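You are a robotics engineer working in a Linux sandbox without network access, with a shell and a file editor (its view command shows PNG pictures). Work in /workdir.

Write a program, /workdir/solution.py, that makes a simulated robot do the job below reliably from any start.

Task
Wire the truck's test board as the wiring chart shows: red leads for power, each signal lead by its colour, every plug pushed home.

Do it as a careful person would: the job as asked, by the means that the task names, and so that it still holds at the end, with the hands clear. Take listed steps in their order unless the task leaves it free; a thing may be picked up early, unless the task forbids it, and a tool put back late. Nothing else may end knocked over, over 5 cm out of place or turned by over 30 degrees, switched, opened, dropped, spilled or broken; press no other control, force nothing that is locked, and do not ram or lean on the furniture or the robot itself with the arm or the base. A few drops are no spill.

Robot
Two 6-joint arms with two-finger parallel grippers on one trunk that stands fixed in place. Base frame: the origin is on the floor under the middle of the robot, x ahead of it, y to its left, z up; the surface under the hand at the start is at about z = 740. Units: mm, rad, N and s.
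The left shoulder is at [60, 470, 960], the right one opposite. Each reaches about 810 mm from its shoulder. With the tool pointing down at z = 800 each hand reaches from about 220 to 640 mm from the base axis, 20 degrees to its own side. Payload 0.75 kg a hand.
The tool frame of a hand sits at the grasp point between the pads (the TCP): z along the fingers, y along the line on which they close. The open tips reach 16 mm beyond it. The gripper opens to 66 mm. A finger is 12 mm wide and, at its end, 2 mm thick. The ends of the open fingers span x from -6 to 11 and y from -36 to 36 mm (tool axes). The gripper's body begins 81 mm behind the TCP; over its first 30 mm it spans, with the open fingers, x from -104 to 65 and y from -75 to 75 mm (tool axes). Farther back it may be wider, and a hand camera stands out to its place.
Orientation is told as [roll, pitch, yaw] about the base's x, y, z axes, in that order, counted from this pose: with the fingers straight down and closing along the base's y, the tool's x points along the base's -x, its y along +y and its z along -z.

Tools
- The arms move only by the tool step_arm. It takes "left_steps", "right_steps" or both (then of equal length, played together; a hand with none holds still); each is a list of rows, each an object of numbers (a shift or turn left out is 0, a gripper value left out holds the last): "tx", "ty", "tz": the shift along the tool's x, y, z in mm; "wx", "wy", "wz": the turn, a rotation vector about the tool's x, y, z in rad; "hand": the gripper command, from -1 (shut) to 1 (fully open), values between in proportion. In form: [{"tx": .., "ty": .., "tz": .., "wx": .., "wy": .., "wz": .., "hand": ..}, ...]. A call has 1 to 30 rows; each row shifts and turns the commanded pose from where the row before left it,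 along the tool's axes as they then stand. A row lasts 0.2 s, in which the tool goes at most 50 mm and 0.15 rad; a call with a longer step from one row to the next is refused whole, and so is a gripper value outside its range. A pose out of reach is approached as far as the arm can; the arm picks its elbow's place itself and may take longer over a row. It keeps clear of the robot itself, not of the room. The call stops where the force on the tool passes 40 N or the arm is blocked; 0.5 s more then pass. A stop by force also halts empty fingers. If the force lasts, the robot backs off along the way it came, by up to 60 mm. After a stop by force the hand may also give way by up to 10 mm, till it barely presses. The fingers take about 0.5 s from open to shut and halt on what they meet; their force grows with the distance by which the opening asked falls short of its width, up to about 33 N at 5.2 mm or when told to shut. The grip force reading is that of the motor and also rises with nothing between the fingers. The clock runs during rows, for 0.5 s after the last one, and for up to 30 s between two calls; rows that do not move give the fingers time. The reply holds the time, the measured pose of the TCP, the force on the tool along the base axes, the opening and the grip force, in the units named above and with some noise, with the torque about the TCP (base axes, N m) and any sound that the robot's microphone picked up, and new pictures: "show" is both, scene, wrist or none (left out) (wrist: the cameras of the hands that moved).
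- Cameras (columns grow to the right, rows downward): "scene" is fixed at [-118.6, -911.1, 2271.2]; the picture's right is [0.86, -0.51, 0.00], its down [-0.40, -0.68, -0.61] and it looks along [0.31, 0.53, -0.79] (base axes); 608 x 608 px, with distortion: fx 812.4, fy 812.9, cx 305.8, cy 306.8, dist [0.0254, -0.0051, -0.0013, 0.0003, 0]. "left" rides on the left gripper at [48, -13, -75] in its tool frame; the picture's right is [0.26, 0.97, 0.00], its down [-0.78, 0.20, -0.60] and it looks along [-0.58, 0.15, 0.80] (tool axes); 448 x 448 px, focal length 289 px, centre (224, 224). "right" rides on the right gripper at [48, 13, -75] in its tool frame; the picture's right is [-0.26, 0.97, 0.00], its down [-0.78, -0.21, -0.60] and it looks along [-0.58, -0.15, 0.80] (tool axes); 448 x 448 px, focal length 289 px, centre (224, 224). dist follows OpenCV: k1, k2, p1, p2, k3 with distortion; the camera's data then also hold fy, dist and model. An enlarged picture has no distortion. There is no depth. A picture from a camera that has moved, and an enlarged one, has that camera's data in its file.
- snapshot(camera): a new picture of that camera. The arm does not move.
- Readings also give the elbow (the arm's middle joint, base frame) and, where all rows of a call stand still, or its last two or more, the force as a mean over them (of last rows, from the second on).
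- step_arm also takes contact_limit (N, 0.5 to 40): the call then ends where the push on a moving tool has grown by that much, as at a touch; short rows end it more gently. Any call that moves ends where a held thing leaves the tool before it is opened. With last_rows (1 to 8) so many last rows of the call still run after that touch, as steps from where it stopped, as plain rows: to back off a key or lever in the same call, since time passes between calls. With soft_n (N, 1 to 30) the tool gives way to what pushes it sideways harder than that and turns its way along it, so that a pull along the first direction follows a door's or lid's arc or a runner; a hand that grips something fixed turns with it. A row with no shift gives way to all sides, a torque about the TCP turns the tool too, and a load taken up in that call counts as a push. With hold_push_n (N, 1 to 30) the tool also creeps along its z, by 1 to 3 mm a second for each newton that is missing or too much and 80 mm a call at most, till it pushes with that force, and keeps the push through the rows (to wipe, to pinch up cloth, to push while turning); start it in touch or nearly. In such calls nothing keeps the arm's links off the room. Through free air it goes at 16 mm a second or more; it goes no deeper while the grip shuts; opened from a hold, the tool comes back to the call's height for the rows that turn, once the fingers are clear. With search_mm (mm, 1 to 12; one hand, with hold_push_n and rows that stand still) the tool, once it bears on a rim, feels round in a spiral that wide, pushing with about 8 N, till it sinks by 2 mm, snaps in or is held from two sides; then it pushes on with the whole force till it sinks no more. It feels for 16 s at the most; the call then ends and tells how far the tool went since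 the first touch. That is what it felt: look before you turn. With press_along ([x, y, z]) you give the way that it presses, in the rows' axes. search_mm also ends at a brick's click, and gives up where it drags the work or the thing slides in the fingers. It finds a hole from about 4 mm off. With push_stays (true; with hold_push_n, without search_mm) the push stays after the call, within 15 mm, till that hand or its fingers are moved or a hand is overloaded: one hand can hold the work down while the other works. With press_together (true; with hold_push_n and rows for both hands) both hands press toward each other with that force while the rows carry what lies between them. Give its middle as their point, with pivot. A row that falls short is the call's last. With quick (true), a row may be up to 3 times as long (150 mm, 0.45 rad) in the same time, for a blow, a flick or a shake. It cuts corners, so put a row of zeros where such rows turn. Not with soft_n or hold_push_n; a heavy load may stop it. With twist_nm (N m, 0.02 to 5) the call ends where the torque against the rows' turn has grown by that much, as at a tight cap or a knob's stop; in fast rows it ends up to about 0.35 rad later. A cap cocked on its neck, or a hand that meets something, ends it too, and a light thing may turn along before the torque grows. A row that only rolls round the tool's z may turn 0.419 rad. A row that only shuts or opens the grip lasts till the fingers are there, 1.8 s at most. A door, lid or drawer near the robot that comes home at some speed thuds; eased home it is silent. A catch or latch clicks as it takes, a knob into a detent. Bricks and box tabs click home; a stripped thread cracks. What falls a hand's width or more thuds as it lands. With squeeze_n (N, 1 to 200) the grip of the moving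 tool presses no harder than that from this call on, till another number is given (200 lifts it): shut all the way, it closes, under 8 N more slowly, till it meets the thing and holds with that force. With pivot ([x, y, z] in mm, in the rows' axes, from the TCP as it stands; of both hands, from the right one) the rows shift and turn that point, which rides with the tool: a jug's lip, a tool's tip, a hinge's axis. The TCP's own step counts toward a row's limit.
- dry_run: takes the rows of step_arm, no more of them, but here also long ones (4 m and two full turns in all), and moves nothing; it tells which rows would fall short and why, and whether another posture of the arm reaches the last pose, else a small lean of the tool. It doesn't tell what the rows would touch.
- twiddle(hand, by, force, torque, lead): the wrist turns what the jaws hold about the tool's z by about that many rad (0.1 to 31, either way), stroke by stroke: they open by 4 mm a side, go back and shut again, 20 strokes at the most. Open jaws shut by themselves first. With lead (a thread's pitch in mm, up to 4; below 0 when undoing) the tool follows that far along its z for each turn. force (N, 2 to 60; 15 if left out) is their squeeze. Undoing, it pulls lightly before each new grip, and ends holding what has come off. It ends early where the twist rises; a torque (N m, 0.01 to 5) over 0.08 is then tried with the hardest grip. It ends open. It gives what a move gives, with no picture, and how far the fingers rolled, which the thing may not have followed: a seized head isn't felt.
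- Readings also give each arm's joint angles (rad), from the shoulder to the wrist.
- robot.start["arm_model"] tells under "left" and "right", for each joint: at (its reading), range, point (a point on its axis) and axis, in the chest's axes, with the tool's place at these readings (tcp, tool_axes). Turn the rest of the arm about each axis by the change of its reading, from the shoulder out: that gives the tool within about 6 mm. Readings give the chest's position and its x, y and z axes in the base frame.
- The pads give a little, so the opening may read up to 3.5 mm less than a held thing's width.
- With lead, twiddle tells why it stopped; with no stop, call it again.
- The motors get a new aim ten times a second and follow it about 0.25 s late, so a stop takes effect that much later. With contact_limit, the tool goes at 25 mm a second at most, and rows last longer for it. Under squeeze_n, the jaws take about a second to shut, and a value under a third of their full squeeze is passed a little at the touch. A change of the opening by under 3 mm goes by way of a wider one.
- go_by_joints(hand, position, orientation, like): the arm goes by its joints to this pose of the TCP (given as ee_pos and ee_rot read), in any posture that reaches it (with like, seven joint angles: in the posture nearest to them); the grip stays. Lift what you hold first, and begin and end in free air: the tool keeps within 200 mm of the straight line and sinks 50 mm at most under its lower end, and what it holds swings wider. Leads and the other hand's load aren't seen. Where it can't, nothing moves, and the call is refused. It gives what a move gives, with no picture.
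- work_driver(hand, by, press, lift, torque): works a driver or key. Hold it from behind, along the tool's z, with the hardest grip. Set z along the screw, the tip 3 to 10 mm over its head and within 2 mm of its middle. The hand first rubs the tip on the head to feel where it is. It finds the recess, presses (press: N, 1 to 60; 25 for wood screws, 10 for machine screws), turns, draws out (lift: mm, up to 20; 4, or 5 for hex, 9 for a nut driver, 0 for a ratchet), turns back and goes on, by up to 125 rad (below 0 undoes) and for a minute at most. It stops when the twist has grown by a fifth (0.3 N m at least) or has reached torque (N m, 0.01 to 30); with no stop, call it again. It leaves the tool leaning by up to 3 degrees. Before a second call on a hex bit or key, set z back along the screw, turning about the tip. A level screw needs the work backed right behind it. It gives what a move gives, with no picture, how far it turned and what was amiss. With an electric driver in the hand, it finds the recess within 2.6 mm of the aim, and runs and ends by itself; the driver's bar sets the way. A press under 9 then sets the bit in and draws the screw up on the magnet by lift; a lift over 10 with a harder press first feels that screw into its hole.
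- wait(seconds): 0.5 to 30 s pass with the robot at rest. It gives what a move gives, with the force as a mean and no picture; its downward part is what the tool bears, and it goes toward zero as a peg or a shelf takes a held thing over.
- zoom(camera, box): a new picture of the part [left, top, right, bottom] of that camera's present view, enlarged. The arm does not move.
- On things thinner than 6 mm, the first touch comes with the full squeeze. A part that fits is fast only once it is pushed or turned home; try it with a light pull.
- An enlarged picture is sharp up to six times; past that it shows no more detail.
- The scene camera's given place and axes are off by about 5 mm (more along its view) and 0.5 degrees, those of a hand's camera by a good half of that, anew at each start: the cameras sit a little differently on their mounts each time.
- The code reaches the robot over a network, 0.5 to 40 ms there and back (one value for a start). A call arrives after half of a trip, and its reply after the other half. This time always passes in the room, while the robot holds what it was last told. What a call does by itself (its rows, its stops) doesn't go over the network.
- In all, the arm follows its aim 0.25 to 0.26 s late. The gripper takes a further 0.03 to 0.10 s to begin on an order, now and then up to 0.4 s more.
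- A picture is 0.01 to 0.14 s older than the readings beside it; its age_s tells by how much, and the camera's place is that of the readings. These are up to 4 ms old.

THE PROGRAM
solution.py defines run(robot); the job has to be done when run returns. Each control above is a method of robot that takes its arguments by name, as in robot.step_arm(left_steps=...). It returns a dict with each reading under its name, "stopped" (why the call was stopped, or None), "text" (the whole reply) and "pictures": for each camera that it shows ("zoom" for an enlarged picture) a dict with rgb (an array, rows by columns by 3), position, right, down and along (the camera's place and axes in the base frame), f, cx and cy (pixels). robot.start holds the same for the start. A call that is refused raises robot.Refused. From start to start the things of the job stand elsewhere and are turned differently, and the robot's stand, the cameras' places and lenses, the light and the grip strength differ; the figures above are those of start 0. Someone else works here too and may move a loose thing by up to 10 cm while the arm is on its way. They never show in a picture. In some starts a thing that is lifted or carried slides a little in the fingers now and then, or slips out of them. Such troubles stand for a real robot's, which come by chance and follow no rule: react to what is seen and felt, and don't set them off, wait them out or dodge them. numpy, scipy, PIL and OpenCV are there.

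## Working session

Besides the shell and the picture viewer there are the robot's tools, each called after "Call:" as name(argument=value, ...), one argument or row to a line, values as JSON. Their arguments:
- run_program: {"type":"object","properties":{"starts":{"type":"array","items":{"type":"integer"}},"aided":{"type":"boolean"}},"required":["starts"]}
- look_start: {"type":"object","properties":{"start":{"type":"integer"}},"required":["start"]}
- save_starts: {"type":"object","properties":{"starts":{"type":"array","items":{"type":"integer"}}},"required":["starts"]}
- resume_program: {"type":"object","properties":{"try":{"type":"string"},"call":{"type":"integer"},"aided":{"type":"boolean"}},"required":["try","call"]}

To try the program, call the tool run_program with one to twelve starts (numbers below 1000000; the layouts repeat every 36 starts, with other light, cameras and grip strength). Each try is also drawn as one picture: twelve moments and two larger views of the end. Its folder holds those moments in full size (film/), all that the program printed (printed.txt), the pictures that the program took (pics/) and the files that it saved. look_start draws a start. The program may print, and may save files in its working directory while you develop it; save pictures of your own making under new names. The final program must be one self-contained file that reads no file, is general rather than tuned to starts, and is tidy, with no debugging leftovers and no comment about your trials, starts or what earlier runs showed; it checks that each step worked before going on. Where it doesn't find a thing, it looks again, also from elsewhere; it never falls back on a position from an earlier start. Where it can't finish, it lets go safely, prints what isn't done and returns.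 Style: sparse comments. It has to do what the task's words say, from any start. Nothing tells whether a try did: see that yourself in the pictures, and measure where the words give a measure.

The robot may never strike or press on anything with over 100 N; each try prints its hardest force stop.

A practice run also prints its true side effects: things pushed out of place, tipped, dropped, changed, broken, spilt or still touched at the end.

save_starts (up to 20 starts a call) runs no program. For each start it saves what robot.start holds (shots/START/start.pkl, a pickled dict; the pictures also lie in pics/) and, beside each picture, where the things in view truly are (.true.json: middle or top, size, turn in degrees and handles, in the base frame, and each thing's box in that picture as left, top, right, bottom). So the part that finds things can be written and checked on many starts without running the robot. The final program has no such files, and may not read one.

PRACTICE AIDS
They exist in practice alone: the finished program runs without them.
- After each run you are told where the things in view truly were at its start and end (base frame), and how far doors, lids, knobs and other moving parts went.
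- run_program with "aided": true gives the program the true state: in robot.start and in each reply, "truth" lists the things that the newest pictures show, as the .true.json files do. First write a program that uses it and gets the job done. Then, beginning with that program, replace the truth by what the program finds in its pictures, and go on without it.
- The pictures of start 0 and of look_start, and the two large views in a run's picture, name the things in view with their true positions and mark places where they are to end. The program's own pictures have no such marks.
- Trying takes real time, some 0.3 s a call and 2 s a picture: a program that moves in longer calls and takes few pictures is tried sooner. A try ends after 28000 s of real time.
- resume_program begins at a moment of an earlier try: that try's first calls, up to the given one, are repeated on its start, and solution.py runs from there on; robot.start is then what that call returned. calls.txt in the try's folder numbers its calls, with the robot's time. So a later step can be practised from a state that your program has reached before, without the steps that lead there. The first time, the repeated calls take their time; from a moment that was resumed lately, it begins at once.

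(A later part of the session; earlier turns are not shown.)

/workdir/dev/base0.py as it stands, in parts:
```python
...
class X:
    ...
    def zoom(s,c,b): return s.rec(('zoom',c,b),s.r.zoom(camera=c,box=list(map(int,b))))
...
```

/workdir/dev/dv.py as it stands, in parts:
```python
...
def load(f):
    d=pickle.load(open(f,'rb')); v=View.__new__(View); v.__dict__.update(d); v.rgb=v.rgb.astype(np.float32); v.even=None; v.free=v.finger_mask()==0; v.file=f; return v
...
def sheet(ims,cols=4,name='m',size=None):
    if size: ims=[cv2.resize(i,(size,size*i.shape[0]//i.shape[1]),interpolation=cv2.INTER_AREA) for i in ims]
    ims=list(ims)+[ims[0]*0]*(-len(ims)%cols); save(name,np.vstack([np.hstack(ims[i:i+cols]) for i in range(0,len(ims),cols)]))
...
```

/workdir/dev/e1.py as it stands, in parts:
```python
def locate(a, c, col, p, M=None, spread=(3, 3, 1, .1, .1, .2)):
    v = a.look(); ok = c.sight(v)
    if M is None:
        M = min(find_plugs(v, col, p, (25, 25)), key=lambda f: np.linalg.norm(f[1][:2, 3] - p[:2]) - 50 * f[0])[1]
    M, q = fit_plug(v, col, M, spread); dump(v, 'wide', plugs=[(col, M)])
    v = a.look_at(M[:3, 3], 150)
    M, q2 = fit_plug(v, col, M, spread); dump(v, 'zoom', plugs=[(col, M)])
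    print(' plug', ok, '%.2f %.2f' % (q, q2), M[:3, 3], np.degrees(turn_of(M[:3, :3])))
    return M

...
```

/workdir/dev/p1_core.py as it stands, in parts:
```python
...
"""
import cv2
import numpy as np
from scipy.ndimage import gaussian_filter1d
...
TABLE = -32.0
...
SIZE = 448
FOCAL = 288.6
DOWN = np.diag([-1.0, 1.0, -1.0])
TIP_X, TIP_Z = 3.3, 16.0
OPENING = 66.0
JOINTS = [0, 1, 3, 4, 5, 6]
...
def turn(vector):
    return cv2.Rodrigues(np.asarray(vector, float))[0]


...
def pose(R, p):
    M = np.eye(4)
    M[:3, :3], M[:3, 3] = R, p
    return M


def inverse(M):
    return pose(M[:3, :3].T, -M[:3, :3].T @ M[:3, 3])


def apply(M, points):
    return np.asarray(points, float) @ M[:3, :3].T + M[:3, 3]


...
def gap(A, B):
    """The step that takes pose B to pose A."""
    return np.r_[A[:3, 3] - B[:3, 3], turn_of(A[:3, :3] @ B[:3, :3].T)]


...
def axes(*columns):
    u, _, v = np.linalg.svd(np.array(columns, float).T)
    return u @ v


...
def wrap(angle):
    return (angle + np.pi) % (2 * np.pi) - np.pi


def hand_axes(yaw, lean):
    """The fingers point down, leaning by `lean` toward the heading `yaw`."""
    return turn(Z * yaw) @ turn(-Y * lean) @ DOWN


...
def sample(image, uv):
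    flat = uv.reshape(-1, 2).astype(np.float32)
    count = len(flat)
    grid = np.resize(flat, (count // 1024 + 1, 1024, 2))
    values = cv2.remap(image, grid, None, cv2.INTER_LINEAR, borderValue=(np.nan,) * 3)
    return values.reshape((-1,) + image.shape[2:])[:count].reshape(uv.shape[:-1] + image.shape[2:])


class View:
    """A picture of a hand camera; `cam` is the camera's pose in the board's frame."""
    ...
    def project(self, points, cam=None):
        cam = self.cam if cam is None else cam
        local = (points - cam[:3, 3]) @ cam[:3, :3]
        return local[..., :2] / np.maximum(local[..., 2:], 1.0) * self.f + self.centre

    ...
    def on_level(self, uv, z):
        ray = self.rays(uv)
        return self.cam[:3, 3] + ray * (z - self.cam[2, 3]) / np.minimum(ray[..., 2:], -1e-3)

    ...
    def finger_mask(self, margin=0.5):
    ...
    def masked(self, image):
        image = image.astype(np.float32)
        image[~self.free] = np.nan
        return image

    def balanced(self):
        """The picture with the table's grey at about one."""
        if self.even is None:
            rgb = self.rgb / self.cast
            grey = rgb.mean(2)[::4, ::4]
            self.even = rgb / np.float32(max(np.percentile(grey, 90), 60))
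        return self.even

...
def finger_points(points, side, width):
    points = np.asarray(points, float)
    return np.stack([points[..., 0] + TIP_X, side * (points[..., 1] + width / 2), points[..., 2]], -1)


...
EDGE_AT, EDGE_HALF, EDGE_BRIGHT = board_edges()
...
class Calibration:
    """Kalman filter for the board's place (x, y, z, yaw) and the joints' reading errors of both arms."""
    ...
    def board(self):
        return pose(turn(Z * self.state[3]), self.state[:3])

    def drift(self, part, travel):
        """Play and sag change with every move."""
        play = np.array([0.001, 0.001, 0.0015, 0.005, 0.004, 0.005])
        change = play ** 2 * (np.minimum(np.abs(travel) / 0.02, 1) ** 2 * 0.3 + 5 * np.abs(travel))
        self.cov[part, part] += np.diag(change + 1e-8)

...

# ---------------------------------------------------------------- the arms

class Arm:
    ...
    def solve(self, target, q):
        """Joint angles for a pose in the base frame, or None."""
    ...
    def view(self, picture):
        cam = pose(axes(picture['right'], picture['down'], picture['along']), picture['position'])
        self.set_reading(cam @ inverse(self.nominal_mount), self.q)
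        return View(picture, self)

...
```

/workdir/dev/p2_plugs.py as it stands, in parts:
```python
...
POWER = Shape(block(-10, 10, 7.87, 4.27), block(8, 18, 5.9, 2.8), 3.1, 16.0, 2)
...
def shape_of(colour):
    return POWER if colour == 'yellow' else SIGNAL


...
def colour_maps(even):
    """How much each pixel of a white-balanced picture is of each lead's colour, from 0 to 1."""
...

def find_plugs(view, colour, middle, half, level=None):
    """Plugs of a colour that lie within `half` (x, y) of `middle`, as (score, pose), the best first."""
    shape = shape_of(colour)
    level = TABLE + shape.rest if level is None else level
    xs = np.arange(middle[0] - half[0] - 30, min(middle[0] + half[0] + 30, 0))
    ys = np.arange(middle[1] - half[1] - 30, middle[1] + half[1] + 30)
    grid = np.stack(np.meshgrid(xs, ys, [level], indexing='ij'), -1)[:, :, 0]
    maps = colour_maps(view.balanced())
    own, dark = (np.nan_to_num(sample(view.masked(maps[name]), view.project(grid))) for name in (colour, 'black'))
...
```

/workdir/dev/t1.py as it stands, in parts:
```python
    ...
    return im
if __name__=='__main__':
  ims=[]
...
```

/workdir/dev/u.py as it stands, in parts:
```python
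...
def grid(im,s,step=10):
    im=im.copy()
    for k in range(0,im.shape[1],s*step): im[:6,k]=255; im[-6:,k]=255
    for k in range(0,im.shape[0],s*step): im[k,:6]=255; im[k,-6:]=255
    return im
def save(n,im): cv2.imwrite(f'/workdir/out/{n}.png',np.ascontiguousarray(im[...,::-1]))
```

```bash
cd /workdir && python3 dev/m5.py 2>&1 | head -50
```

```text
short ['left hand out of reach, approached as far as the arm can']
013_start1 left 2
  j0 compl -5.3 mrad/Nm off -0.3 res 0.0 | band -0.2 off 0.2 res 0.0 | tau sd 0.04
  j1 compl 37.6 mrad/Nm off -13.2 res 0.0 | band 3.9 off 3.9 res 0.0 | tau sd 0.42
  j2 compl 6.8 mrad/Nm off 4.6 res 0.0 | band 3.9 off 3.9 res 0.0 | tau sd 0.14
  j3 compl -648.2 mrad/Nm off 19.4 res 0.0 | band 9.5 off -9.5 res 0.0 | tau sd 0.01
  j4 compl 2.2 mrad/Nm off -0.0 res 0.0 | band -0.0 off 0.0 res 0.0 | tau sd 0.07
  j5 compl 201.6 mrad/Nm off 12.9 res 0.0 | band 7.6 off 7.6 res 0.0 | tau sd 0.03
short ['right hand out of reach, approached as far as the arm can']
013_start1 right 8
  j0 compl 6.6 mrad/Nm off 1.0 res 2.1 | band 1.0 off 0.3 res 2.3 | tau sd 0.18
  j1 compl 40.4 mrad/Nm off 0.3 res 5.4 | band 11.5 off -3.3 res 1.2 | tau sd 0.23
  j2 compl 9.2 mrad/Nm off 2.6 res 2.3 | band 2.4 off 2.4 res 3.8 | tau sd 0.50
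  j3 compl -2.0 mrad/Nm off -9.0 res 5.9 | band 3.7 off -11.3 res 3.3 | tau sd 0.09
  j4 compl 1.4 mrad/Nm off 0.8 res 2.9 | band 0.8 off 0.0 res 2.2 | tau sd 0.29
  j5 compl -136.2 mrad/Nm off 6.2 res 4.5 | band 4.0 off 5.7 res 5.9 | tau sd 0.03
short ['left hand out of reach, approached as far as the arm can']
013_start3 left 2
  j0 compl 20.9 mrad/Nm off -1.5 res 0.0 | band 1.7 off -1.7 res 0.0 | tau sd 0.06
  j1 compl 22.0 mrad/Nm off -2.2 res 0.0 | band 3.1 off 3.1 res 0.0 | tau sd 0.62
  j2 compl 1.3 mrad/Nm off 9.8 res 0.0 | band 5.2 off 5.2 res 0.0 | tau sd 0.09
  j3 compl -316.5 mrad/Nm off -1.4 res 0.0 | band 9.8 off -9.8 res 0.0 | tau sd 0.02
  j4 compl 11.1 mrad/Nm off -1.4 res 0.0 | band 0.9 off -0.9 res 0.0 | tau sd 0.05
  j5 compl 643.8 mrad/Nm off 3.3 res 0.0 | band 5.2 off 5.2 res 0.0 | tau sd 0.01
short ['right hand out of reach, approached as far as the arm can']
013_start3 right 10
  j0 compl -0.2 mrad/Nm off 2.0 res 2.3 | band 1.5 off 1.5 res 1.3 | tau sd 0.27
  j1 compl 53.4 mrad/Nm off 2.7 res 3.3 | band 11.5 off -0.3 res 0.8 | tau sd 0.18
  j2 compl 15.0 mrad/Nm off -3.7 res 1.6 | band 9.4 off -6.4 res 7.3 | tau sd 0.59
  j3 compl -9.0 mrad/Nm off -9.0 res 20.5 | band 1.0 off -11.0 res 24.3 | tau sd 0.09
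  j4 compl -3.1 mrad/Nm off 5.0 res 5.3 | band -1.7 off 1.7 res 5.9 | tau sd 0.40
  j5 compl -346.8 mrad/Nm off 6.7 res 17.1 | band -10.1 off 10.8 res 18.1 | tau sd 0.03
short ['left hand out of reach, approached as far as the arm can']
013_start4 left 2
  j0 compl 22.2 mrad/Nm off -2.9 res 0.0 | band 1.3 off -1.3 res 0.0 | tau sd 0.05
  j1 compl 28.1 mrad/Nm off 1.8 res 0.0 | band 5.9 off 5.9 res 0.0 | tau sd 0.48
  j2 compl -3.1 mrad/Nm off 8.6 res 0.0 | band 3.8 off 3.8 res 0.0 | tau sd 0.02
  j3 compl -473.0 mrad/Nm off -2.7 res 0.0 | band 10.0 off -10.0 res 0.0 | tau sd 0.01
  j4 compl -27.3 mrad/Nm off -1.8 res 0.0 | band 0.6 off -0.6 res 0.0 | tau sd 0.06
  j5 compl 368.5 mrad/Nm off 13.2 res 0.0 | band 7.6 off 7.6 res 0.0 | tau sd 0.01
short ['right hand out of reach, approached as far as the arm can']
013_start4 right 8
  j0 compl -3.3 mrad/Nm off 1.6 res 0.9 | band -0.4 off 1.6 res 1.2 | tau sd 0.21
  j1 compl 38.9 mrad/Nm off 2.4 res 4.4 | band 12.9 off -3.6 res 1.6 | tau sd 0.27
  j2 compl 12.0 mrad/Nm off 2.8 res 2.2 | band 5.0 off 1.9 res 1.3 | tau sd 0.46
  j3 compl 27.5 mrad/Nm off -0.5 res 5.6 | band 5.6 off -1.9 res 5.6 | tau sd 0.09
  j4 compl 5.1 mrad/Nm off 0.4 res 3.1 | band -0.0 off -0.0 res 1.6 | tau sd 0.31
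  j5 compl -105.5 mrad/Nm off 3.8 res 8.6 | band 4.3 off -0.1 res 7.5 | tau sd 0.02
```

```bash
cd /workdir && cat > dev/n2.py <<'E'
from dv import *
V=pickle.load(open('out/vstart.pkl','rb')); v=V[0][0]
def hand_at(p,yaw,lean):
    R=hand_axes(yaw,lean); return pose(R,np.array(p)-R@[TIP_X,0,TIP_Z])
xs=np.arange(100,-400,-2.); ys=np.arange(400,-400,-2.)
g=np.stack(np.meshgrid(xs,ys,[TABLE+2],indexing='ij'),-1)[:,:,0]
ims=[]
for p,yaw,lean in (((-230,0,230),-.26,0),((-200,0,280),-.26,-.15),((-260,0,260),-.26,.15),((-160,0,240),-.26,-.3),((-120,0,280),-.26,-.4),((-300,0,280),-.26,.3)):
    v.cam=hand_at(p,yaw,lean)@v.mount; fr=[]
    for w in (66,0):
        v.width=w; fr.append(np.nan_to_num(sample(np.float32(v.finger_mask()==0),v.project(g))))
    im=np.uint8(np.dstack([fr[0]*200,fr[1]*200,np.maximum(*fr)*120])); im[50]=255; im[200]=255; im[:,::50]=128
    ims.append(im)
sheet(ims,3)
E
python3 dev/n2.py
```

```text
(no output)
```

View /workdir/out/m.png

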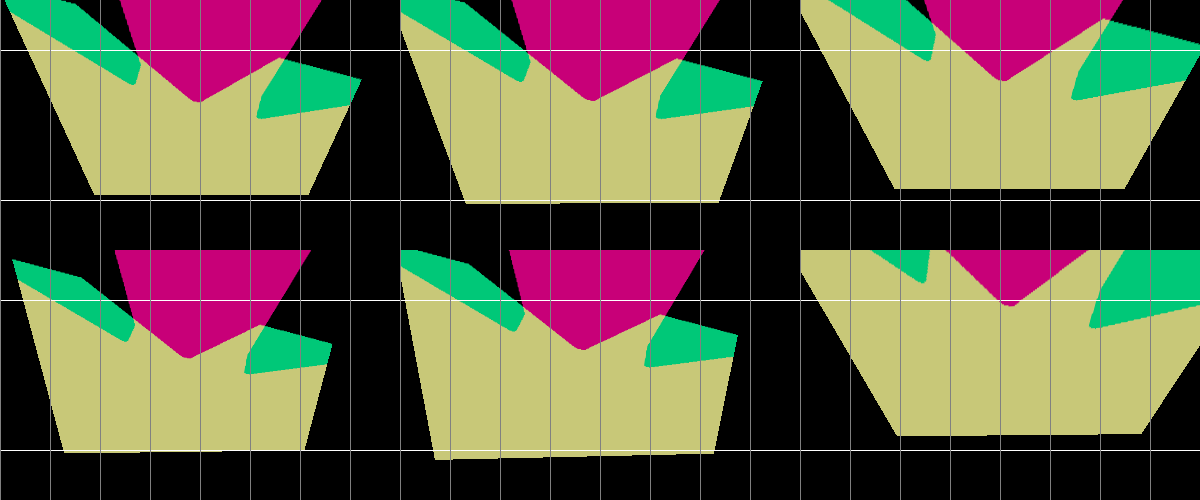

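```bash
cd /workdir && ls runs/007_start0 | tr '\n' ' '; python3 dev/dv.py 7 3,4,9,10,15,19,26,30 raw
```

```text
calls.txt film film.png pics printed.txt solution.py state_left.pkl state_right.pkl v0001_wide.pkl v0002_zoom.pkl v0003_wide.pkl v0004_zoom.pkl v0005_wide.pkl v0006_zoom.pkl v0007_shut.pkl v0008_lift.pkl v0009_front.pkl v0010_front.pkl v0011_front.pkl v0012_front.pkl v0013_front.pkl v0014_front.pkl v0015_last.pkl v0016_wide.pkl v0017_zoom.pkl v0018_wide.pkl v0019_zoom.pkl v0020_wide.pkl v0021_zoom.pkl v0022_shut.pkl v0023_lift.pkl v0024_front.pkl v0025_front.pkl v0026_front.pkl v0027_front.pkl v0028_front.pkl v0029_front.pkl v0030_last.pkl 
```

View /workdir/out/m.png

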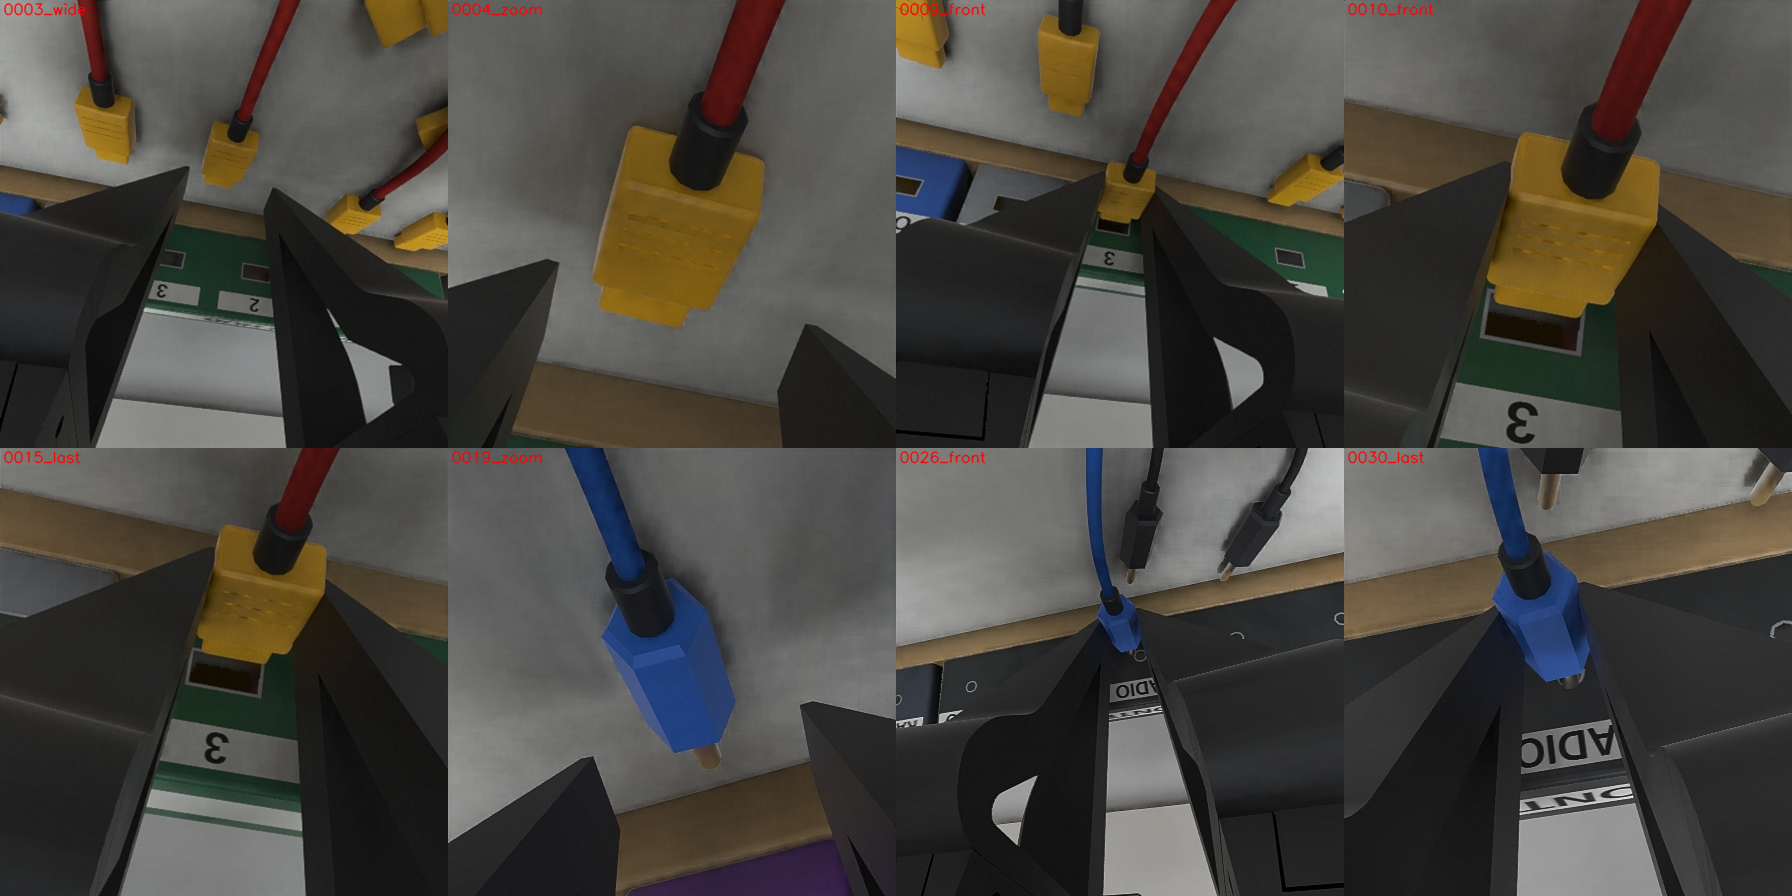

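```bash
cd /workdir && python3 - <<'E'
s=open('dev/p1_core.py').read()
i=s.index('# ---------------------------------------------------------------- the arms')
s=s[:i].rstrip()+'\n'
s=s.replace('''def hand_axes(yaw, lean):
    """The fingers point down, leaning by `lean` toward the heading `yaw`."""
    return turn(Z * yaw) @ turn(-Y * lean) @ DOWN
''','''def heading_of(M):
    return np.arctan2(M[1, 0], M[0, 0])


def hand_at(point, yaw, lean):
    """The fingertips are at the point and point down, leaning by `lean` toward the heading `yaw`."""
    R = turn(Z * yaw) @ turn(-Y * lean) @ DOWN
    return pose(R, point - R @ TIPS)
''').replace("TIP_X, TIP_Z = 3.3, 16.0\n","TIPS = np.array([3.3, 0.0, 16.0])\n").replace("points[..., 0] + TIP_X","points[..., 0] + TIPS[0]")
open('dev/p1_core.py','w').write(s)
E
cat > dev/p1b_arm.py <<'E'


# ---------------------------------------------------------------- the arms

class Trail:
    """Learns how far each joint trails its aim: by a slowly changing sag, and by friction against its way."""

    def __init__(self):
        friction = np.array([2, 11, 6, 10, 3, 7]) * 1e-3
        self.noise = np.array([1.2, 1.5, 1.8, 4, 3, 3]) * 1e-3
        self.state = np.c_[np.zeros(6), friction]
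        self.cov = np.array([np.diag([2 * n, 1.5 * n]) ** 2 for n in self.noise])

    def lead(self, way):
        return self.state[:, 0] + way * self.state[:, 1]

    def learn(self, lag, way, travel):
        self.cov[:, 0, 0] += self.noise ** 2 * min(0.1 + 4 * travel, 3)
        for j in np.flatnonzero(way):
            h = np.array([1, way[j]])
            gain = self.cov[j] @ h / (h @ self.cov[j] @ h + self.noise[j] ** 2)
            self.state[j] += gain * np.clip(lag[j] - h @ self.state[j], -5 * self.noise[j], 5 * self.noise[j])
            self.cov[j] -= np.outer(gain, h @ self.cov[j])


class Arm:
    def __init__(self, robot, name, calibration):
        self.robot, self.name, self.calibration = robot, name, calibration
        self.side = s = 1 if name == 'left' else -1
        self.part = slice(4, 10) if name == 'left' else slice(10, 16)
        model = robot.start['arm_model'][name]
        points, self.q = np.array(model['point']), np.array(model['at'])[JOINTS]
        self.shoulder = points[1] + np.round(robot.start['chest position'])
        links = np.diff([points[1], points[3], points[5], model['tcp']], axis=0)
        self.upper, self.fore, self.hand = np.linalg.norm(links, axis=1)
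        self.crank = np.arccos(links[0, 2] / self.upper) - self.q[1]
        self.nominal_mount = pose(axes((0.2561 * s, 0.9666, 0), (-0.7756, 0.2055 * s, -0.5968),
                                       (-0.5769, 0.1529 * s, 0.8024)), (48.3, -12.8 * s, -74.6))
        self.mount, self.cast = self.nominal_mount, np.ones(3, np.float32)
        self.take(robot.start)
        self.aim, self.trail, self.heard = self.q, Trail(), []

    def forward(self, q):
        """The tool's pose in the base frame and its Jacobian."""
        up = -self.side * Z
        base = turn(up * q[0])
        elbow = self.shoulder + self.upper * base @ turn(Y * (q[1] + self.crank)) @ Z
        forearm = base @ turn(Y * (q[1] + q[2])) @ turn(up * q[3])
        wrist = elbow + self.fore * forearm[:, 2]
        R = forearm @ turn(Y * q[4]) @ turn(up * q[5])
        tcp = wrist + self.hand * R[:, 2]
        hinges = np.array([up, base[:, 1], base[:, 1], forearm @ up, forearm[:, 1], R @ up])
        levers = tcp - np.array([self.shoulder, self.shoulder, elbow, wrist, wrist, wrist])
        return pose(R, tcp), np.vstack([np.cross(hinges, levers).T, hinges.T])

    def joints_for(self, target):
        """The joint readings at which the tool truly stands at `target`, or as near as the arm stretches."""
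        M = self.calibration.board() @ target
        x, y, z = M[:3, 3] - self.hand * M[:3, 2] - self.shoulder
        a, b = self.upper, self.fore
        bend = np.arccos(np.clip((x * x + y * y + z * z - a * a - b * b) / (2 * a * b), -1, 1))
        tilt = np.arctan2(np.hypot(x, y), z) - np.arctan2(b * np.sin(bend), a + b * np.cos(bend))
        heading = np.arctan2(y, x)
        W = (turn(Z * heading) @ turn(Y * (tilt + bend))).T @ M[:3, :3]
        q = np.array([heading, tilt - self.crank, bend + self.crank, np.arctan2(W[1, 2], W[0, 2]),
                      np.arccos(np.clip(W[2, 2], -1, 1)), np.arctan2(W[2, 1], -W[2, 0])])
        q[[0, 3, 5]] *= -self.side
        return q - self.calibration.state[self.part]

    def strain(self, target):
        """Zero where the arm is at ease; it grows toward full stretch, a straight wrist and the joints' ends."""
        q = self.joints_for(target)
        level = np.array([q[1], -q[2], abs(q[3]), -q[4], q[4], abs(q[5])])
        easy, limit = np.array([[1.0, -0.75, 1.4, -0.55, 1.9, 2.4], [1.17, -0.42, 2.6, -0.12, 2.12, 2.95]])
        excess = np.maximum((level - easy) / (limit - easy), 0)
        return 6 * np.sum(excess ** 2) if excess.max() < 1 else np.inf

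    def tool(self):
        """The true pose of the tool in the board's frame."""
        return inverse(self.calibration.board()) @ self.forward(self.q + self.calibration.state[self.part])[0]

    def set_reading(self, M, q):
        here, J = self.forward(q)
        weight = np.r_[[0.012] * 3, [2.5] * 3]
        A = J * weight[:, None]
        q = q + np.linalg.solve(A.T @ A + np.eye(6) * 0.5, A.T @ (gap(M, here) * weight))
        self.calibration.drift(self.part, q - self.q)
        self.q = q

    def take(self, reply):
        def get(key):
            return np.array(reply[f'{self.name}_{key}'], float)

        self.set_reading(pose(Rotation.from_euler('xyz', get('ee_rot')).as_matrix() @ DOWN, get('ee_pos')),
                         get('joint angles')[JOINTS])
        self.width, self.force = float(get('grip_width')), get('contact_force')

    def leg(self, start, end, speed, last):
        """Joint angles, one set a row, that carry the tool along a straight line while the wrist turns evenly."""
        a, b = self.forward(start)[0], self.forward(end)[0]
        count = int(max(np.linalg.norm(gap(a, b)[:3]) / 20, np.abs(end - start).max() / 0.1)) + 1
        qs, poses, bend = [start], [a], np.zeros(6)
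        for s in np.arange(1, count) / count:
            q = start + s * (end - start)
            for _ in range(2):
                M, J = self.forward(q + bend)
                A, miss = J[:3, :3], a[:3, 3] + s * (b - a)[:3, 3] - M[:3, 3]
                bend[:3] += np.linalg.solve(A.T @ A + 400 * np.eye(3), A.T @ miss)
            qs.append(q + bend)
            poses.append(M)
        qs, poses = np.array(qs + [end]), poses + [b]
        steps = np.array([gap(there, here) for here, there in zip(poses, poses[1:])])
        time = np.cumsum(np.max([np.linalg.norm(steps[:, :3], axis=1) / speed, np.linalg.norm(steps[:, 3:], axis=1)
                                 / 0.125, np.abs(np.diff(qs, axis=0)).max(1) / 0.25], 0) + 1e-6)
        ease = [0.5, 0.2] if last else []
        rows = np.cumsum([0.6] + [1] * max(int(np.ceil(time[-1] - 0.6 - sum(ease))), 0) + ease)
        return np.array([np.interp(rows / rows[-1] * time[-1], np.r_[0, time], column) for column in qs.T]).T

    def play(self, aims, opening=None, rest=0, **options):
        """Commands one set of joint angles a row; tells whether all rows ran."""
        rows, here = [], self.forward(self.aim)[0]
        for aim in aims:
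            there = self.forward(aim)[0]
            step = gap(there, here)
            parts = int(max(np.linalg.norm(step[:3]) / 49.5, np.linalg.norm(step[3:]) / 0.148)) + 1
            for k in range(parts):
                R = turn(step[3:] * k / parts) @ here[:3, :3]
                values = np.r_[R.T @ step[:3], R.T @ step[3:]] / parts
                rows.append(dict(zip(('tx', 'ty', 'tz', 'wx', 'wy', 'wz'), values.tolist())))
            self.aim, here = aim, there
        rows += [{'tx': 0.0} for _ in range(rest)]
        if opening is not None:
            rows = rows or [{}]
            rows[0]['hand'] = 2 * min(opening, OPENING) / OPENING - 1
        for first in range(0, len(rows), 30):
            reply = self.robot.step_arm(**{f'{self.name}_steps': rows[first:first + 30]}, **options)
            self.take(reply)
            self.heard.append(str(reply.get('heard', '')))
            if reply['stopped'] or any('out of reach' in key for key in reply):
                note('STOP', self.name, reply['stopped'], [k for k in reply if 'reach' in k], self.q, self.force)  #D
                self.aim = self.q
                return False
        return True

    def go(self, *targets, speed=44.0, free=True, start=None, **options):
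        """Moves through poses or joint angles, leading each joint by what it will trail."""
        qs, before = [self.q if start is None else start], self.q
        for k, target in enumerate(targets):
            end = target if target.ndim == 1 else self.joints_for(target)
            qs.extend(self.leg(qs[-1], end, speed, k == len(targets) - 1))
        anchor, way, aims = qs[0].copy(), np.zeros(6), []
        for q in qs[1:]:
            moves = np.abs(q - anchor) > 6e-4
            way[moves], anchor[moves] = np.sign(q - anchor)[moves], q[moves]
            aims.append(q + self.trail.lead(way))
        done = self.play(aims, **options)
        self.moves.append((free and done, before, qs[-1], self.aim, self.q, way.copy(), self.trail.state.copy()))  #D
        if done and free:
            self.trail.learn(self.aim - self.q, way, np.abs(self.q - before).max())
        return done

    def relax(self, **options):
        """Takes the push off the joints."""
        return self.play([self.q + self.trail.lead(0)], **options)

    def grip(self, opening):
        return self.play([], opening)

    def look(self, box=None):
        if box is None:
            picture = self.robot.snapshot(camera=self.name)['pictures'][self.name]
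        else:
            picture = self.robot.zoom(camera=self.name, box=box)['pictures']['zoom']
        cam = pose(axes(picture['right'], picture['down'], picture['along']), picture['position'])
        self.set_reading(cam @ inverse(self.nominal_mount), self.q)
        return View(picture, self)

    def look_at(self, point, size):
        """An enlarged picture, `size` pixels of the whole view wide, around a point."""
        local = apply(inverse(self.tool() @ self.mount), point)
        size = int(np.clip(size, SIZE // 6 + 1, SIZE))
        corner = np.clip(local[:2] / max(local[2], 1.0) * FOCAL + SIZE / 2 - size / 2, 0, SIZE - size)
        left, top = (int(v) for v in corner)
        return self.look([left, top, left + size, top + size])
E
cat > dev/dv.py <<'E'
import sys,glob; sys.path.insert(0,'/workdir/dev')
from u import pickle,save
def note(*a,**k): pass
def dump(*a,**k): pass
for _f in sorted(glob.glob('/workdir/dev/p[0-9]*.py')): exec(compile(open(_f).read(),_f,'exec'))
np.set_printoptions(precision=2,suppress=True,linewidth=200)
def load(f):
    d=pickle.load(open(f,'rb')); v=View.__new__(View); v.__dict__.update(d); v.even=None; v.file=f
    if 'png' in d: v.rgb=cv2.imdecode(d['png'],1)
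    v.rgb=v.rgb.astype(np.float32)
    v.free=np.unpackbits(d['bits']).reshape(SIZE,SIZE)>0 if 'bits' in d else v.finger_mask()==0
    return v
def run_dir(n):
    n,_,s=str(n).partition(':'); return sorted(glob.glob('/workdir/runs/%03d_start%s'%(int(n),s or '*')))[0]
def views(n,pat='*'): return [load(f) for f in sorted(glob.glob(run_dir(n)+'/v[0-9]*_'+pat+'.pkl'))]
def draw(v,board=True,plugs=None,fingers=True,gain=1):
    im=np.clip(v.rgb*gain,0,255).astype(np.uint8)
    if board:
        for a,b in zip(v.project(EDGE_AT-EDGE_HALF),v.project(EDGE_AT+EDGE_HALF)):
            if abs(a).max()<2000: cv2.line(im,tuple((a*16).astype(int)),tuple((b*16).astype(int)),(255,0,255),1,cv2.LINE_AA,4)
    if fingers:
        c,_=cv2.findContours((~v.free).astype(np.uint8),cv2.RETR_LIST,cv2.CHAIN_APPROX_NONE); cv2.drawContours(im,c,-1,(0,120,120),1)
    for col,M in (plugs if plugs is not None else getattr(v,'plugs',[])):
        for s in shape_of(col).solids: cv2.polylines(im,[cv2.convexHull(np.clip(v.project(apply(M,s))*16,-1e6,1e6).astype(np.int32))],True,(255,255,255),1,cv2.LINE_AA,4)
    im=np.ascontiguousarray(im[::-1,::-1])
    cv2.putText(im,v.file.split('/')[-1][1:-4],(3,14),0,.55,(255,255,0),1,cv2.LINE_AA)
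    return im
def topdown(v,x=(50,-340),half=350,y=None,step=1.):
    y=v.cam[1,3] if y is None else y
    g=np.stack(np.meshgrid(np.arange(x[0],x[1],-step),np.arange(y+half,y-half,-step),[TABLE+2],indexing='ij'),-1)[:,:,0]
    im=np.clip(np.nan_to_num(sample(v.masked(v.rgb),v.project(g))),0,255).astype(np.uint8)
    def px(P):
        P=v.on_level(v.project(np.asarray(P,float)),TABLE+2); return np.stack([(y+half-P[...,1])/step,(x[0]-P[...,0])/step],-1)
    cv2.putText(im,v.file.split('/')[-2][4:]+' '+v.file.split('/')[-1][1:-4],(3,im.shape[0]-6),0,.5,(255,255,0),1,cv2.LINE_AA)
    return im,px
def sheet(ims,cols=4,name='m',size=None):
    if size: ims=[cv2.resize(i,(size,size*i.shape[0]//i.shape[1]),interpolation=cv2.INTER_AREA) for i in ims]
    ims=list(ims)+[ims[0]*0]*(-len(ims)%cols); save(name,np.vstack([np.hstack(ims[i:i+cols]) for i in range(0,len(ims),cols)]))
def select(run,spec):
    fs=sorted(glob.glob(run_dir(run)+'/v[0-9]*.pkl')); sel=[]
    for a in spec.split(','):
        if a[0].isdigit():
            lo,_,hi=a.partition('-'); sel+=[f for f in fs if int(lo)<=int(f.split('/')[-1][1:5])<=int(hi or lo)]
        else: sel+=[f for f in fs if a in f.split('/')[-1]]
    return sel
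if __name__=='__main__':
    args=[a for a in sys.argv[1:] if a not in ('raw','top')]; raw='raw' in sys.argv
    sel=[f for r,s in zip(args[::2],args[1::2]) for f in select(r,s)][:24]
    if 'top' in sys.argv:
        ims=[]
        for f in sel:
            v=load(f); im,px=topdown(v)
            for col,M in ([] if raw else getattr(v,'plugs',[])): cv2.arrowedLine(im,*[tuple(p) for p in px(apply(M,[[0,0,0],[28,0,0]])).astype(int).tolist()],(0,255,255),1,cv2.LINE_AA)
            for A,B in ([] if raw else getattr(v,'pairs',[])): cv2.line(im,*[tuple(p) for p in px([A[:3,3],B[:3,3]]).astype(int).tolist()],(255,0,255),1,cv2.LINE_AA)
            ims.append(im)
        sheet(ims,min(len(ims),2 if len(ims)<=4 else 3 if len(ims)<=12 else 4),size=None if len(ims)<=4 else 500 if len(ims)<=12 else 400)
    else:
        ims=[draw(load(f),not raw,[] if raw else None,not raw,1.25) for f in sel]
        sheet(ims,min(len(ims),4 if len(ims)<=12 else 6),size=None if len(ims)<=4 else 380 if len(ims)<=12 else 280)
E
cat > dev/n3.py <<'E'
from dv import *
class Rb: pass
r=Rb(); r.start=pickle.load(open('shots/0/start.pkl','rb')); c=Calibration()
rng=np.random.default_rng(0)
for h in ('left','right'):
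    a=Arm(r,h,c); print(a.q, a.forward(a.q)[0][:3,3], r.start[h+'_ee_pos'], a.joints_for(a.tool())-a.q)
    q=a.q+rng.normal(size=6)*.3; M,J=a.forward(q); print(np.abs(np.array([gap(a.forward(q+1e-5*e)[0],M)/1e-5 for e in np.eye(6)]).T-J).max())
    st,log=pickle.load(open('runs/013_start3/log.pkl','rb')); E=[]
    for name,kw,rep,t in log:
        if name=='step_arm':
            q=np.array(rep[h+'_joint angles'])[JOINTS]; a.take(rep); E.append(np.r_[(a.q-q)*1e3,a.forward(a.q)[0][:3,3]-rep[h+'_ee_pos']])
    print(np.mean(E,0),np.std(E,0))
E
python3 dev/n3.py
```

```text
[ 0.9   0.26  1.39 -0.    1.51  0.9 ] [ 327.11  133.2  1011.71] [327.1, 133.2, 1011.7] [ 0.  0.  0.  0. -0.  0.]
0.0016851616430528793
[ 0.31  0.27 -0.09 -0.36 -0.11  1.09  0.01  0.01  0.03] [0.64 0.72 0.69 0.85 1.1  0.83 0.02 0.02 0.03]
[0.89 0.18 1.36 0.   1.61 0.88] [ 319.01 -151.79 1052.02] [319.0, -151.8, 1052.0] [ 0.  0.  0. -0. -0.  0.]
0.002434897145320747
[-0.29 -0.09  0.38 -0.26 -0.55  0.79  0.02  0.01  0.03] [0.65 0.63 0.73 0.6  0.95 0.67 0.01 0.02 0.03]
```

```bash
cd /workdir && python3 - <<'E'
s=open('dev/p2_plugs.py').read()
i=s.index('def find_plugs')
s=s[:i]+'''class Chart:
    """The colour maps of a view, laid flat on the table at one point a millimetre."""

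    def __init__(self, view, middle, half, level):
        xs = np.arange(middle[0] - half[0], min(middle[0] + half[0], 50))
        ys = np.arange(middle[1] - half[1], middle[1] + half[1])
        self.view, self.grid = view, np.stack(np.meshgrid(xs, ys, [level], indexing='ij'), -1)[:, :, 0]
        even = sample(view.masked(view.balanced()), view.project(self.grid))
        self.seen = np.isfinite(even[..., 0])
        self.maps = colour_maps(np.nan_to_num(even, nan=1.0))

    def at(self, image, points):
        return sample(image, (points[..., :2] - self.grid[0, 0, :2])[..., ::-1])


def cable_of(colour):
    return 'red' if colour == 'yellow' else colour


def find_plugs(chart, colour):
    """The plugs of a colour that lie on the table, as (score, pose), the best first."""
    shape = shape_of(colour)
    own, dark = chart.maps[colour], chart.maps['black']
    cable = cv2.dilate(chart.maps[cable_of(colour)], np.ones((3, 3)))
    spots = np.argwhere((cv2.blur(own, (9, 9)) > 0.5) & (chart.grid[..., 0] < -4))
    if not len(spots):
        return []
    spots = spots[np.unique(spots // 2, axis=0, return_index=True)[1]]
    side, front, back = (6.5, 16, -9) if shape is POWER else (4, 10, -10)
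    body = [(x, y * side) for x in np.linspace(back, min(front, 9), 7) for y in (-1, -0.4, 0.4, 1)]
    body += [(x, y) for x in np.arange(12, front + 1, 4) for y in (-4, 0, 4)]
    around = [(x, y * (side + 6)) for x in (-10, -5, 0, 5, 10) for y in (-1, 1)]
    around += [(x, y * side) for x in (back - 7, front + 7) for y in (-1.3, 1.3)]
    parts = [(own, body, 1.0), (own, around, -0.6), (dark, [(x, 0) for x in (-14, -16, -18)], 0.25),
             (cable, [(x, 0) for x in (-25, -28, -31, -34)], 0.3), (own, [(x, 0) for x in (27, 30, 33)], -0.1)]
    headings = np.arange(36) * np.pi / 18
    turns = np.array([turn(Z * heading)[:2, :2] for heading in headings])
    places, scores = chart.grid[tuple(spots.T)], 0
    for image, points, weight in parts:
        points = places[:, None, None, :2] + np.einsum('hij,nj->hni', turns, np.array(points, float))
        scores = scores + weight * np.nan_to_num(chart.at(image, points)).mean(2)
    best, found = scores.max(1), []
    while best.max() > 0.7:
        k = best.argmax()
        M = pose(turn(Z * headings[scores[k].argmax()]), places[k])
        found.append((best[k], M))
        local = np.abs(apply(inverse(M), places) - (front + back) / 2 * X)
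        best[(local[:, 0] < (front - back) / 2 + 8) & (local[:, 1] < side + 5)] = 0
    return found


# ---------------------------------------------------------------- cables

LEAD = 300.0
STRIDE = 4.0


def cable_end(chart, plug):
    """Where a power plug's cable leaves it and its heading there, as they appear on the chart."""
    points = apply(plug, [(POWER.tail, 0, 0), (POWER.tail - 10, 0, 0)])
    near, far = chart.view.on_level(chart.view.project(points), chart.grid[0, 0, 2])[:, :2]
    return np.r_[near, np.arctan2(*(far - near)[::-1])]


def follow_cable(chart, miss, start, ends):
    """The cost of the best smooth run of red, as long as a lead, from one cable end to each of the others."""
    bends = np.array([-0.34, -0.22, -0.12, -0.05, 0, 0.05, 0.12, 0.22, 0.34])
    place, heading, curve, cost = start[None, :2], start[2:], np.zeros(1), np.zeros(1)
    best = np.full(len(ends), np.inf)
    for length in np.arange(STRIDE, LEAD * 1.25, STRIDE):
        stiffness = 0.25 if length < 10 else 1.0
        cost = (cost[:, None] + stiffness * (10 * bends ** 2 + 25 * (bends - curve[:, None]) ** 2)).ravel()
        curve, heading = np.tile(bends, len(place)), (heading[:, None] + bends).ravel()
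        place = np.repeat(place, len(bends), 0) + STRIDE * np.c_[np.cos(heading), np.sin(heading)]
        cost += np.nan_to_num(chart.at(miss, place), nan=2.0)
        order = np.argsort(cost)[:4000]
        order = order[cost[order] < cost[order[0]] + 30]
        cells = np.c_[place[order] // 2, heading[order] // 0.16] @ [1e7, 1e3, 1]
        order = order[np.sort(np.unique(cells, return_index=True)[1])[:900]]
        place, heading, curve, cost = place[order], heading[order], curve[order], cost[order]
        if length > LEAD * 0.75:
            off = np.linalg.norm(place[:, None] - ends[:, :2], axis=2)
            kink = wrap(heading[:, None] - ends[:, 2] - np.pi)
            total = cost[:, None] * LEAD / length + (off / 3) ** 2 + (kink / 0.4) ** 2
            best = np.minimum(best, total.min(0) + ((length - LEAD) / 12) ** 2)
    return best


def cable_costs(chart, plugs):
    """For each two power plugs, how badly the picture bears out that one lead joins them."""
    red = cv2.GaussianBlur(chart.maps['red'], (0, 0), 1.0)
    covered = np.max([image for name, image in chart.maps.items() if name != 'red'], 0)
    covered = np.maximum(cv2.dilate(covered, np.ones((3, 3))), ~chart.seen)
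    miss = np.minimum(3.5 * (1 - np.minimum(red / 0.8, 1)), 3.5 - 2.2 * covered).astype(np.float32)
    ends = np.array([cable_end(chart, plug) for plug in plugs])
    costs = np.minimum([follow_cable(chart, miss, end, ends) for end in ends], 90)
    return 0.7 * np.minimum(costs, costs.T) + 0.3 * np.maximum(costs, costs.T)


def pairings(costs, left, single=40.0):
    """The cheapest way to pair up the numbers in `left`: its cost and its pairs."""
    @functools.cache
    def best(rest):
        if not rest:
            return 0.0, ()
        first, rest = rest[0], rest[1:]
        options = [(best(rest)[0] + single, best(rest)[1])]
        for k, other in enumerate(rest):
            cost, pairs = best(rest[:k] + rest[k + 1:])
            options.append((cost + costs[first, other], pairs + ((first, other),)))
        return min(options)

    return best(tuple(left))
'''
open('dev/p2_plugs.py','w').write(s)
s=open('dev/p1_core.py').read()
s=s.replace('import cv2\n','import functools\n\nimport cv2\n',1)
open('dev/p1_core.py','w').write(s)
E
cat > dev/n4.py <<'E'
from dv import *
import time
V=pickle.load(open('out/vstart.pkl','rb'))
ims=[]
for s in map(int,sys.argv[1:]):
    v=V[s][0]; v.even=None; v.file='a/run_%d/vleft.pkl'%s
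    g=np.stack(np.meshgrid(np.arange(-200,-10,5.),np.arange(-400,400,5.),[TABLE]),-1)
    w=np.nanmedian(sample(v.masked(v.rgb),v.project(g)).reshape(-1,3),0); v.cast=np.float32(w/w.mean())
    t=time.time(); ch=Chart(v,(-140,v.cam[1,3]),(200,350),TABLE+4); P=find_plugs(ch,'yellow'); t1=time.time()
    C=cable_costs(ch,[M for _,M in P]); c,pairs=pairings(C,range(len(P))); print(s,'%.2f %.2f'%(t1-t,time.time()-t1),np.array([p[0] for p in P]),[(i,j,round(C[i,j])) for i,j in pairs]); 
    im,px=topdown(v)
    for k,(sc,M) in enumerate(P):
        a,b=[tuple(p) for p in px(apply(M,[[0,0,0],[28,0,0]])).astype(int).tolist()]; cv2.arrowedLine(im,a,b,(0,255,255),1,cv2.LINE_AA); cv2.putText(im,str(k),b,0,.5,(255,255,255))
    for i,j in pairs: cv2.line(im,*[tuple(p) for p in px([P[i][1][:3,3],P[j][1][:3,3]]).astype(int).tolist()],(255,0,255),1,cv2.LINE_AA)
    ims.append(im)
sheet(ims,3,size=520)
E
python3 dev/n4.py 0 1 2 3 4 6 7 9 10 11 13 14
```

```text
0 0.33 0.81 [1.49 1.47 1.45 1.45 1.44 1.3  1.24] [(3, 4, 28), (1, 2, 22), (0, 5, 20)]
1 0.19 1.19 [1.55 1.53 1.52 1.52 1.5  1.49 1.48 1.46] [(6, 7, 17), (2, 5, 12)]
2 0.19 0.59 [1.52 1.46 1.46 1.45 1.43] [(1, 2, 26), (0, 3, 17)]
3 0.28 1.25 [1.55 1.54 1.47 1.46 1.44 1.43 1.41 1.4  0.94] [(7, 8, 23), (5, 6, 23), (3, 4, 26)]
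4 0.12 0.37 [1.53 1.46 1.37 1.29] [(2, 3, 50), (0, 1, 43)]
6 0.16 0.73 [1.54 1.53 1.5  1.5  1.49 1.47 1.47] [(4, 6, 13), (1, 3, 16), (0, 5, 15)]
7 0.16 0.88 [1.5  1.47 1.46 1.46 1.44 1.43 1.43 1.38 0.92] [(6, 7, 30), (3, 4, 36), (2, 5, 29)]
9 0.14 0.76 [1.54 1.52 1.52 1.52 1.49 1.47 1.41 1.29] [(4, 5, 17), (0, 1, 29)]
10 0.14 0.80 [1.52 1.5  1.5  1.49 1.46 1.45 1.42 0.87] [(6, 7, 46), (2, 5, 14), (1, 3, 13)]
11 0.18 1.10 [1.54 1.54 1.52 1.52 1.52 1.51 1.51 1.5  1.49 1.3 ] [(6, 8, 16), (0, 4, 14)]
13 0.15 0.58 [1.52 1.49 1.47 1.46 1.45 1.43] [(1, 2, 16), (0, 5, 16)]
14 0.20 1.05 [1.55 1.51 1.5  1.5  1.49 1.48 1.45 1.45 1.38 1.16] [(6, 8, 15), (5, 9, 25), (3, 7, 32), (2, 4, 20)]
```

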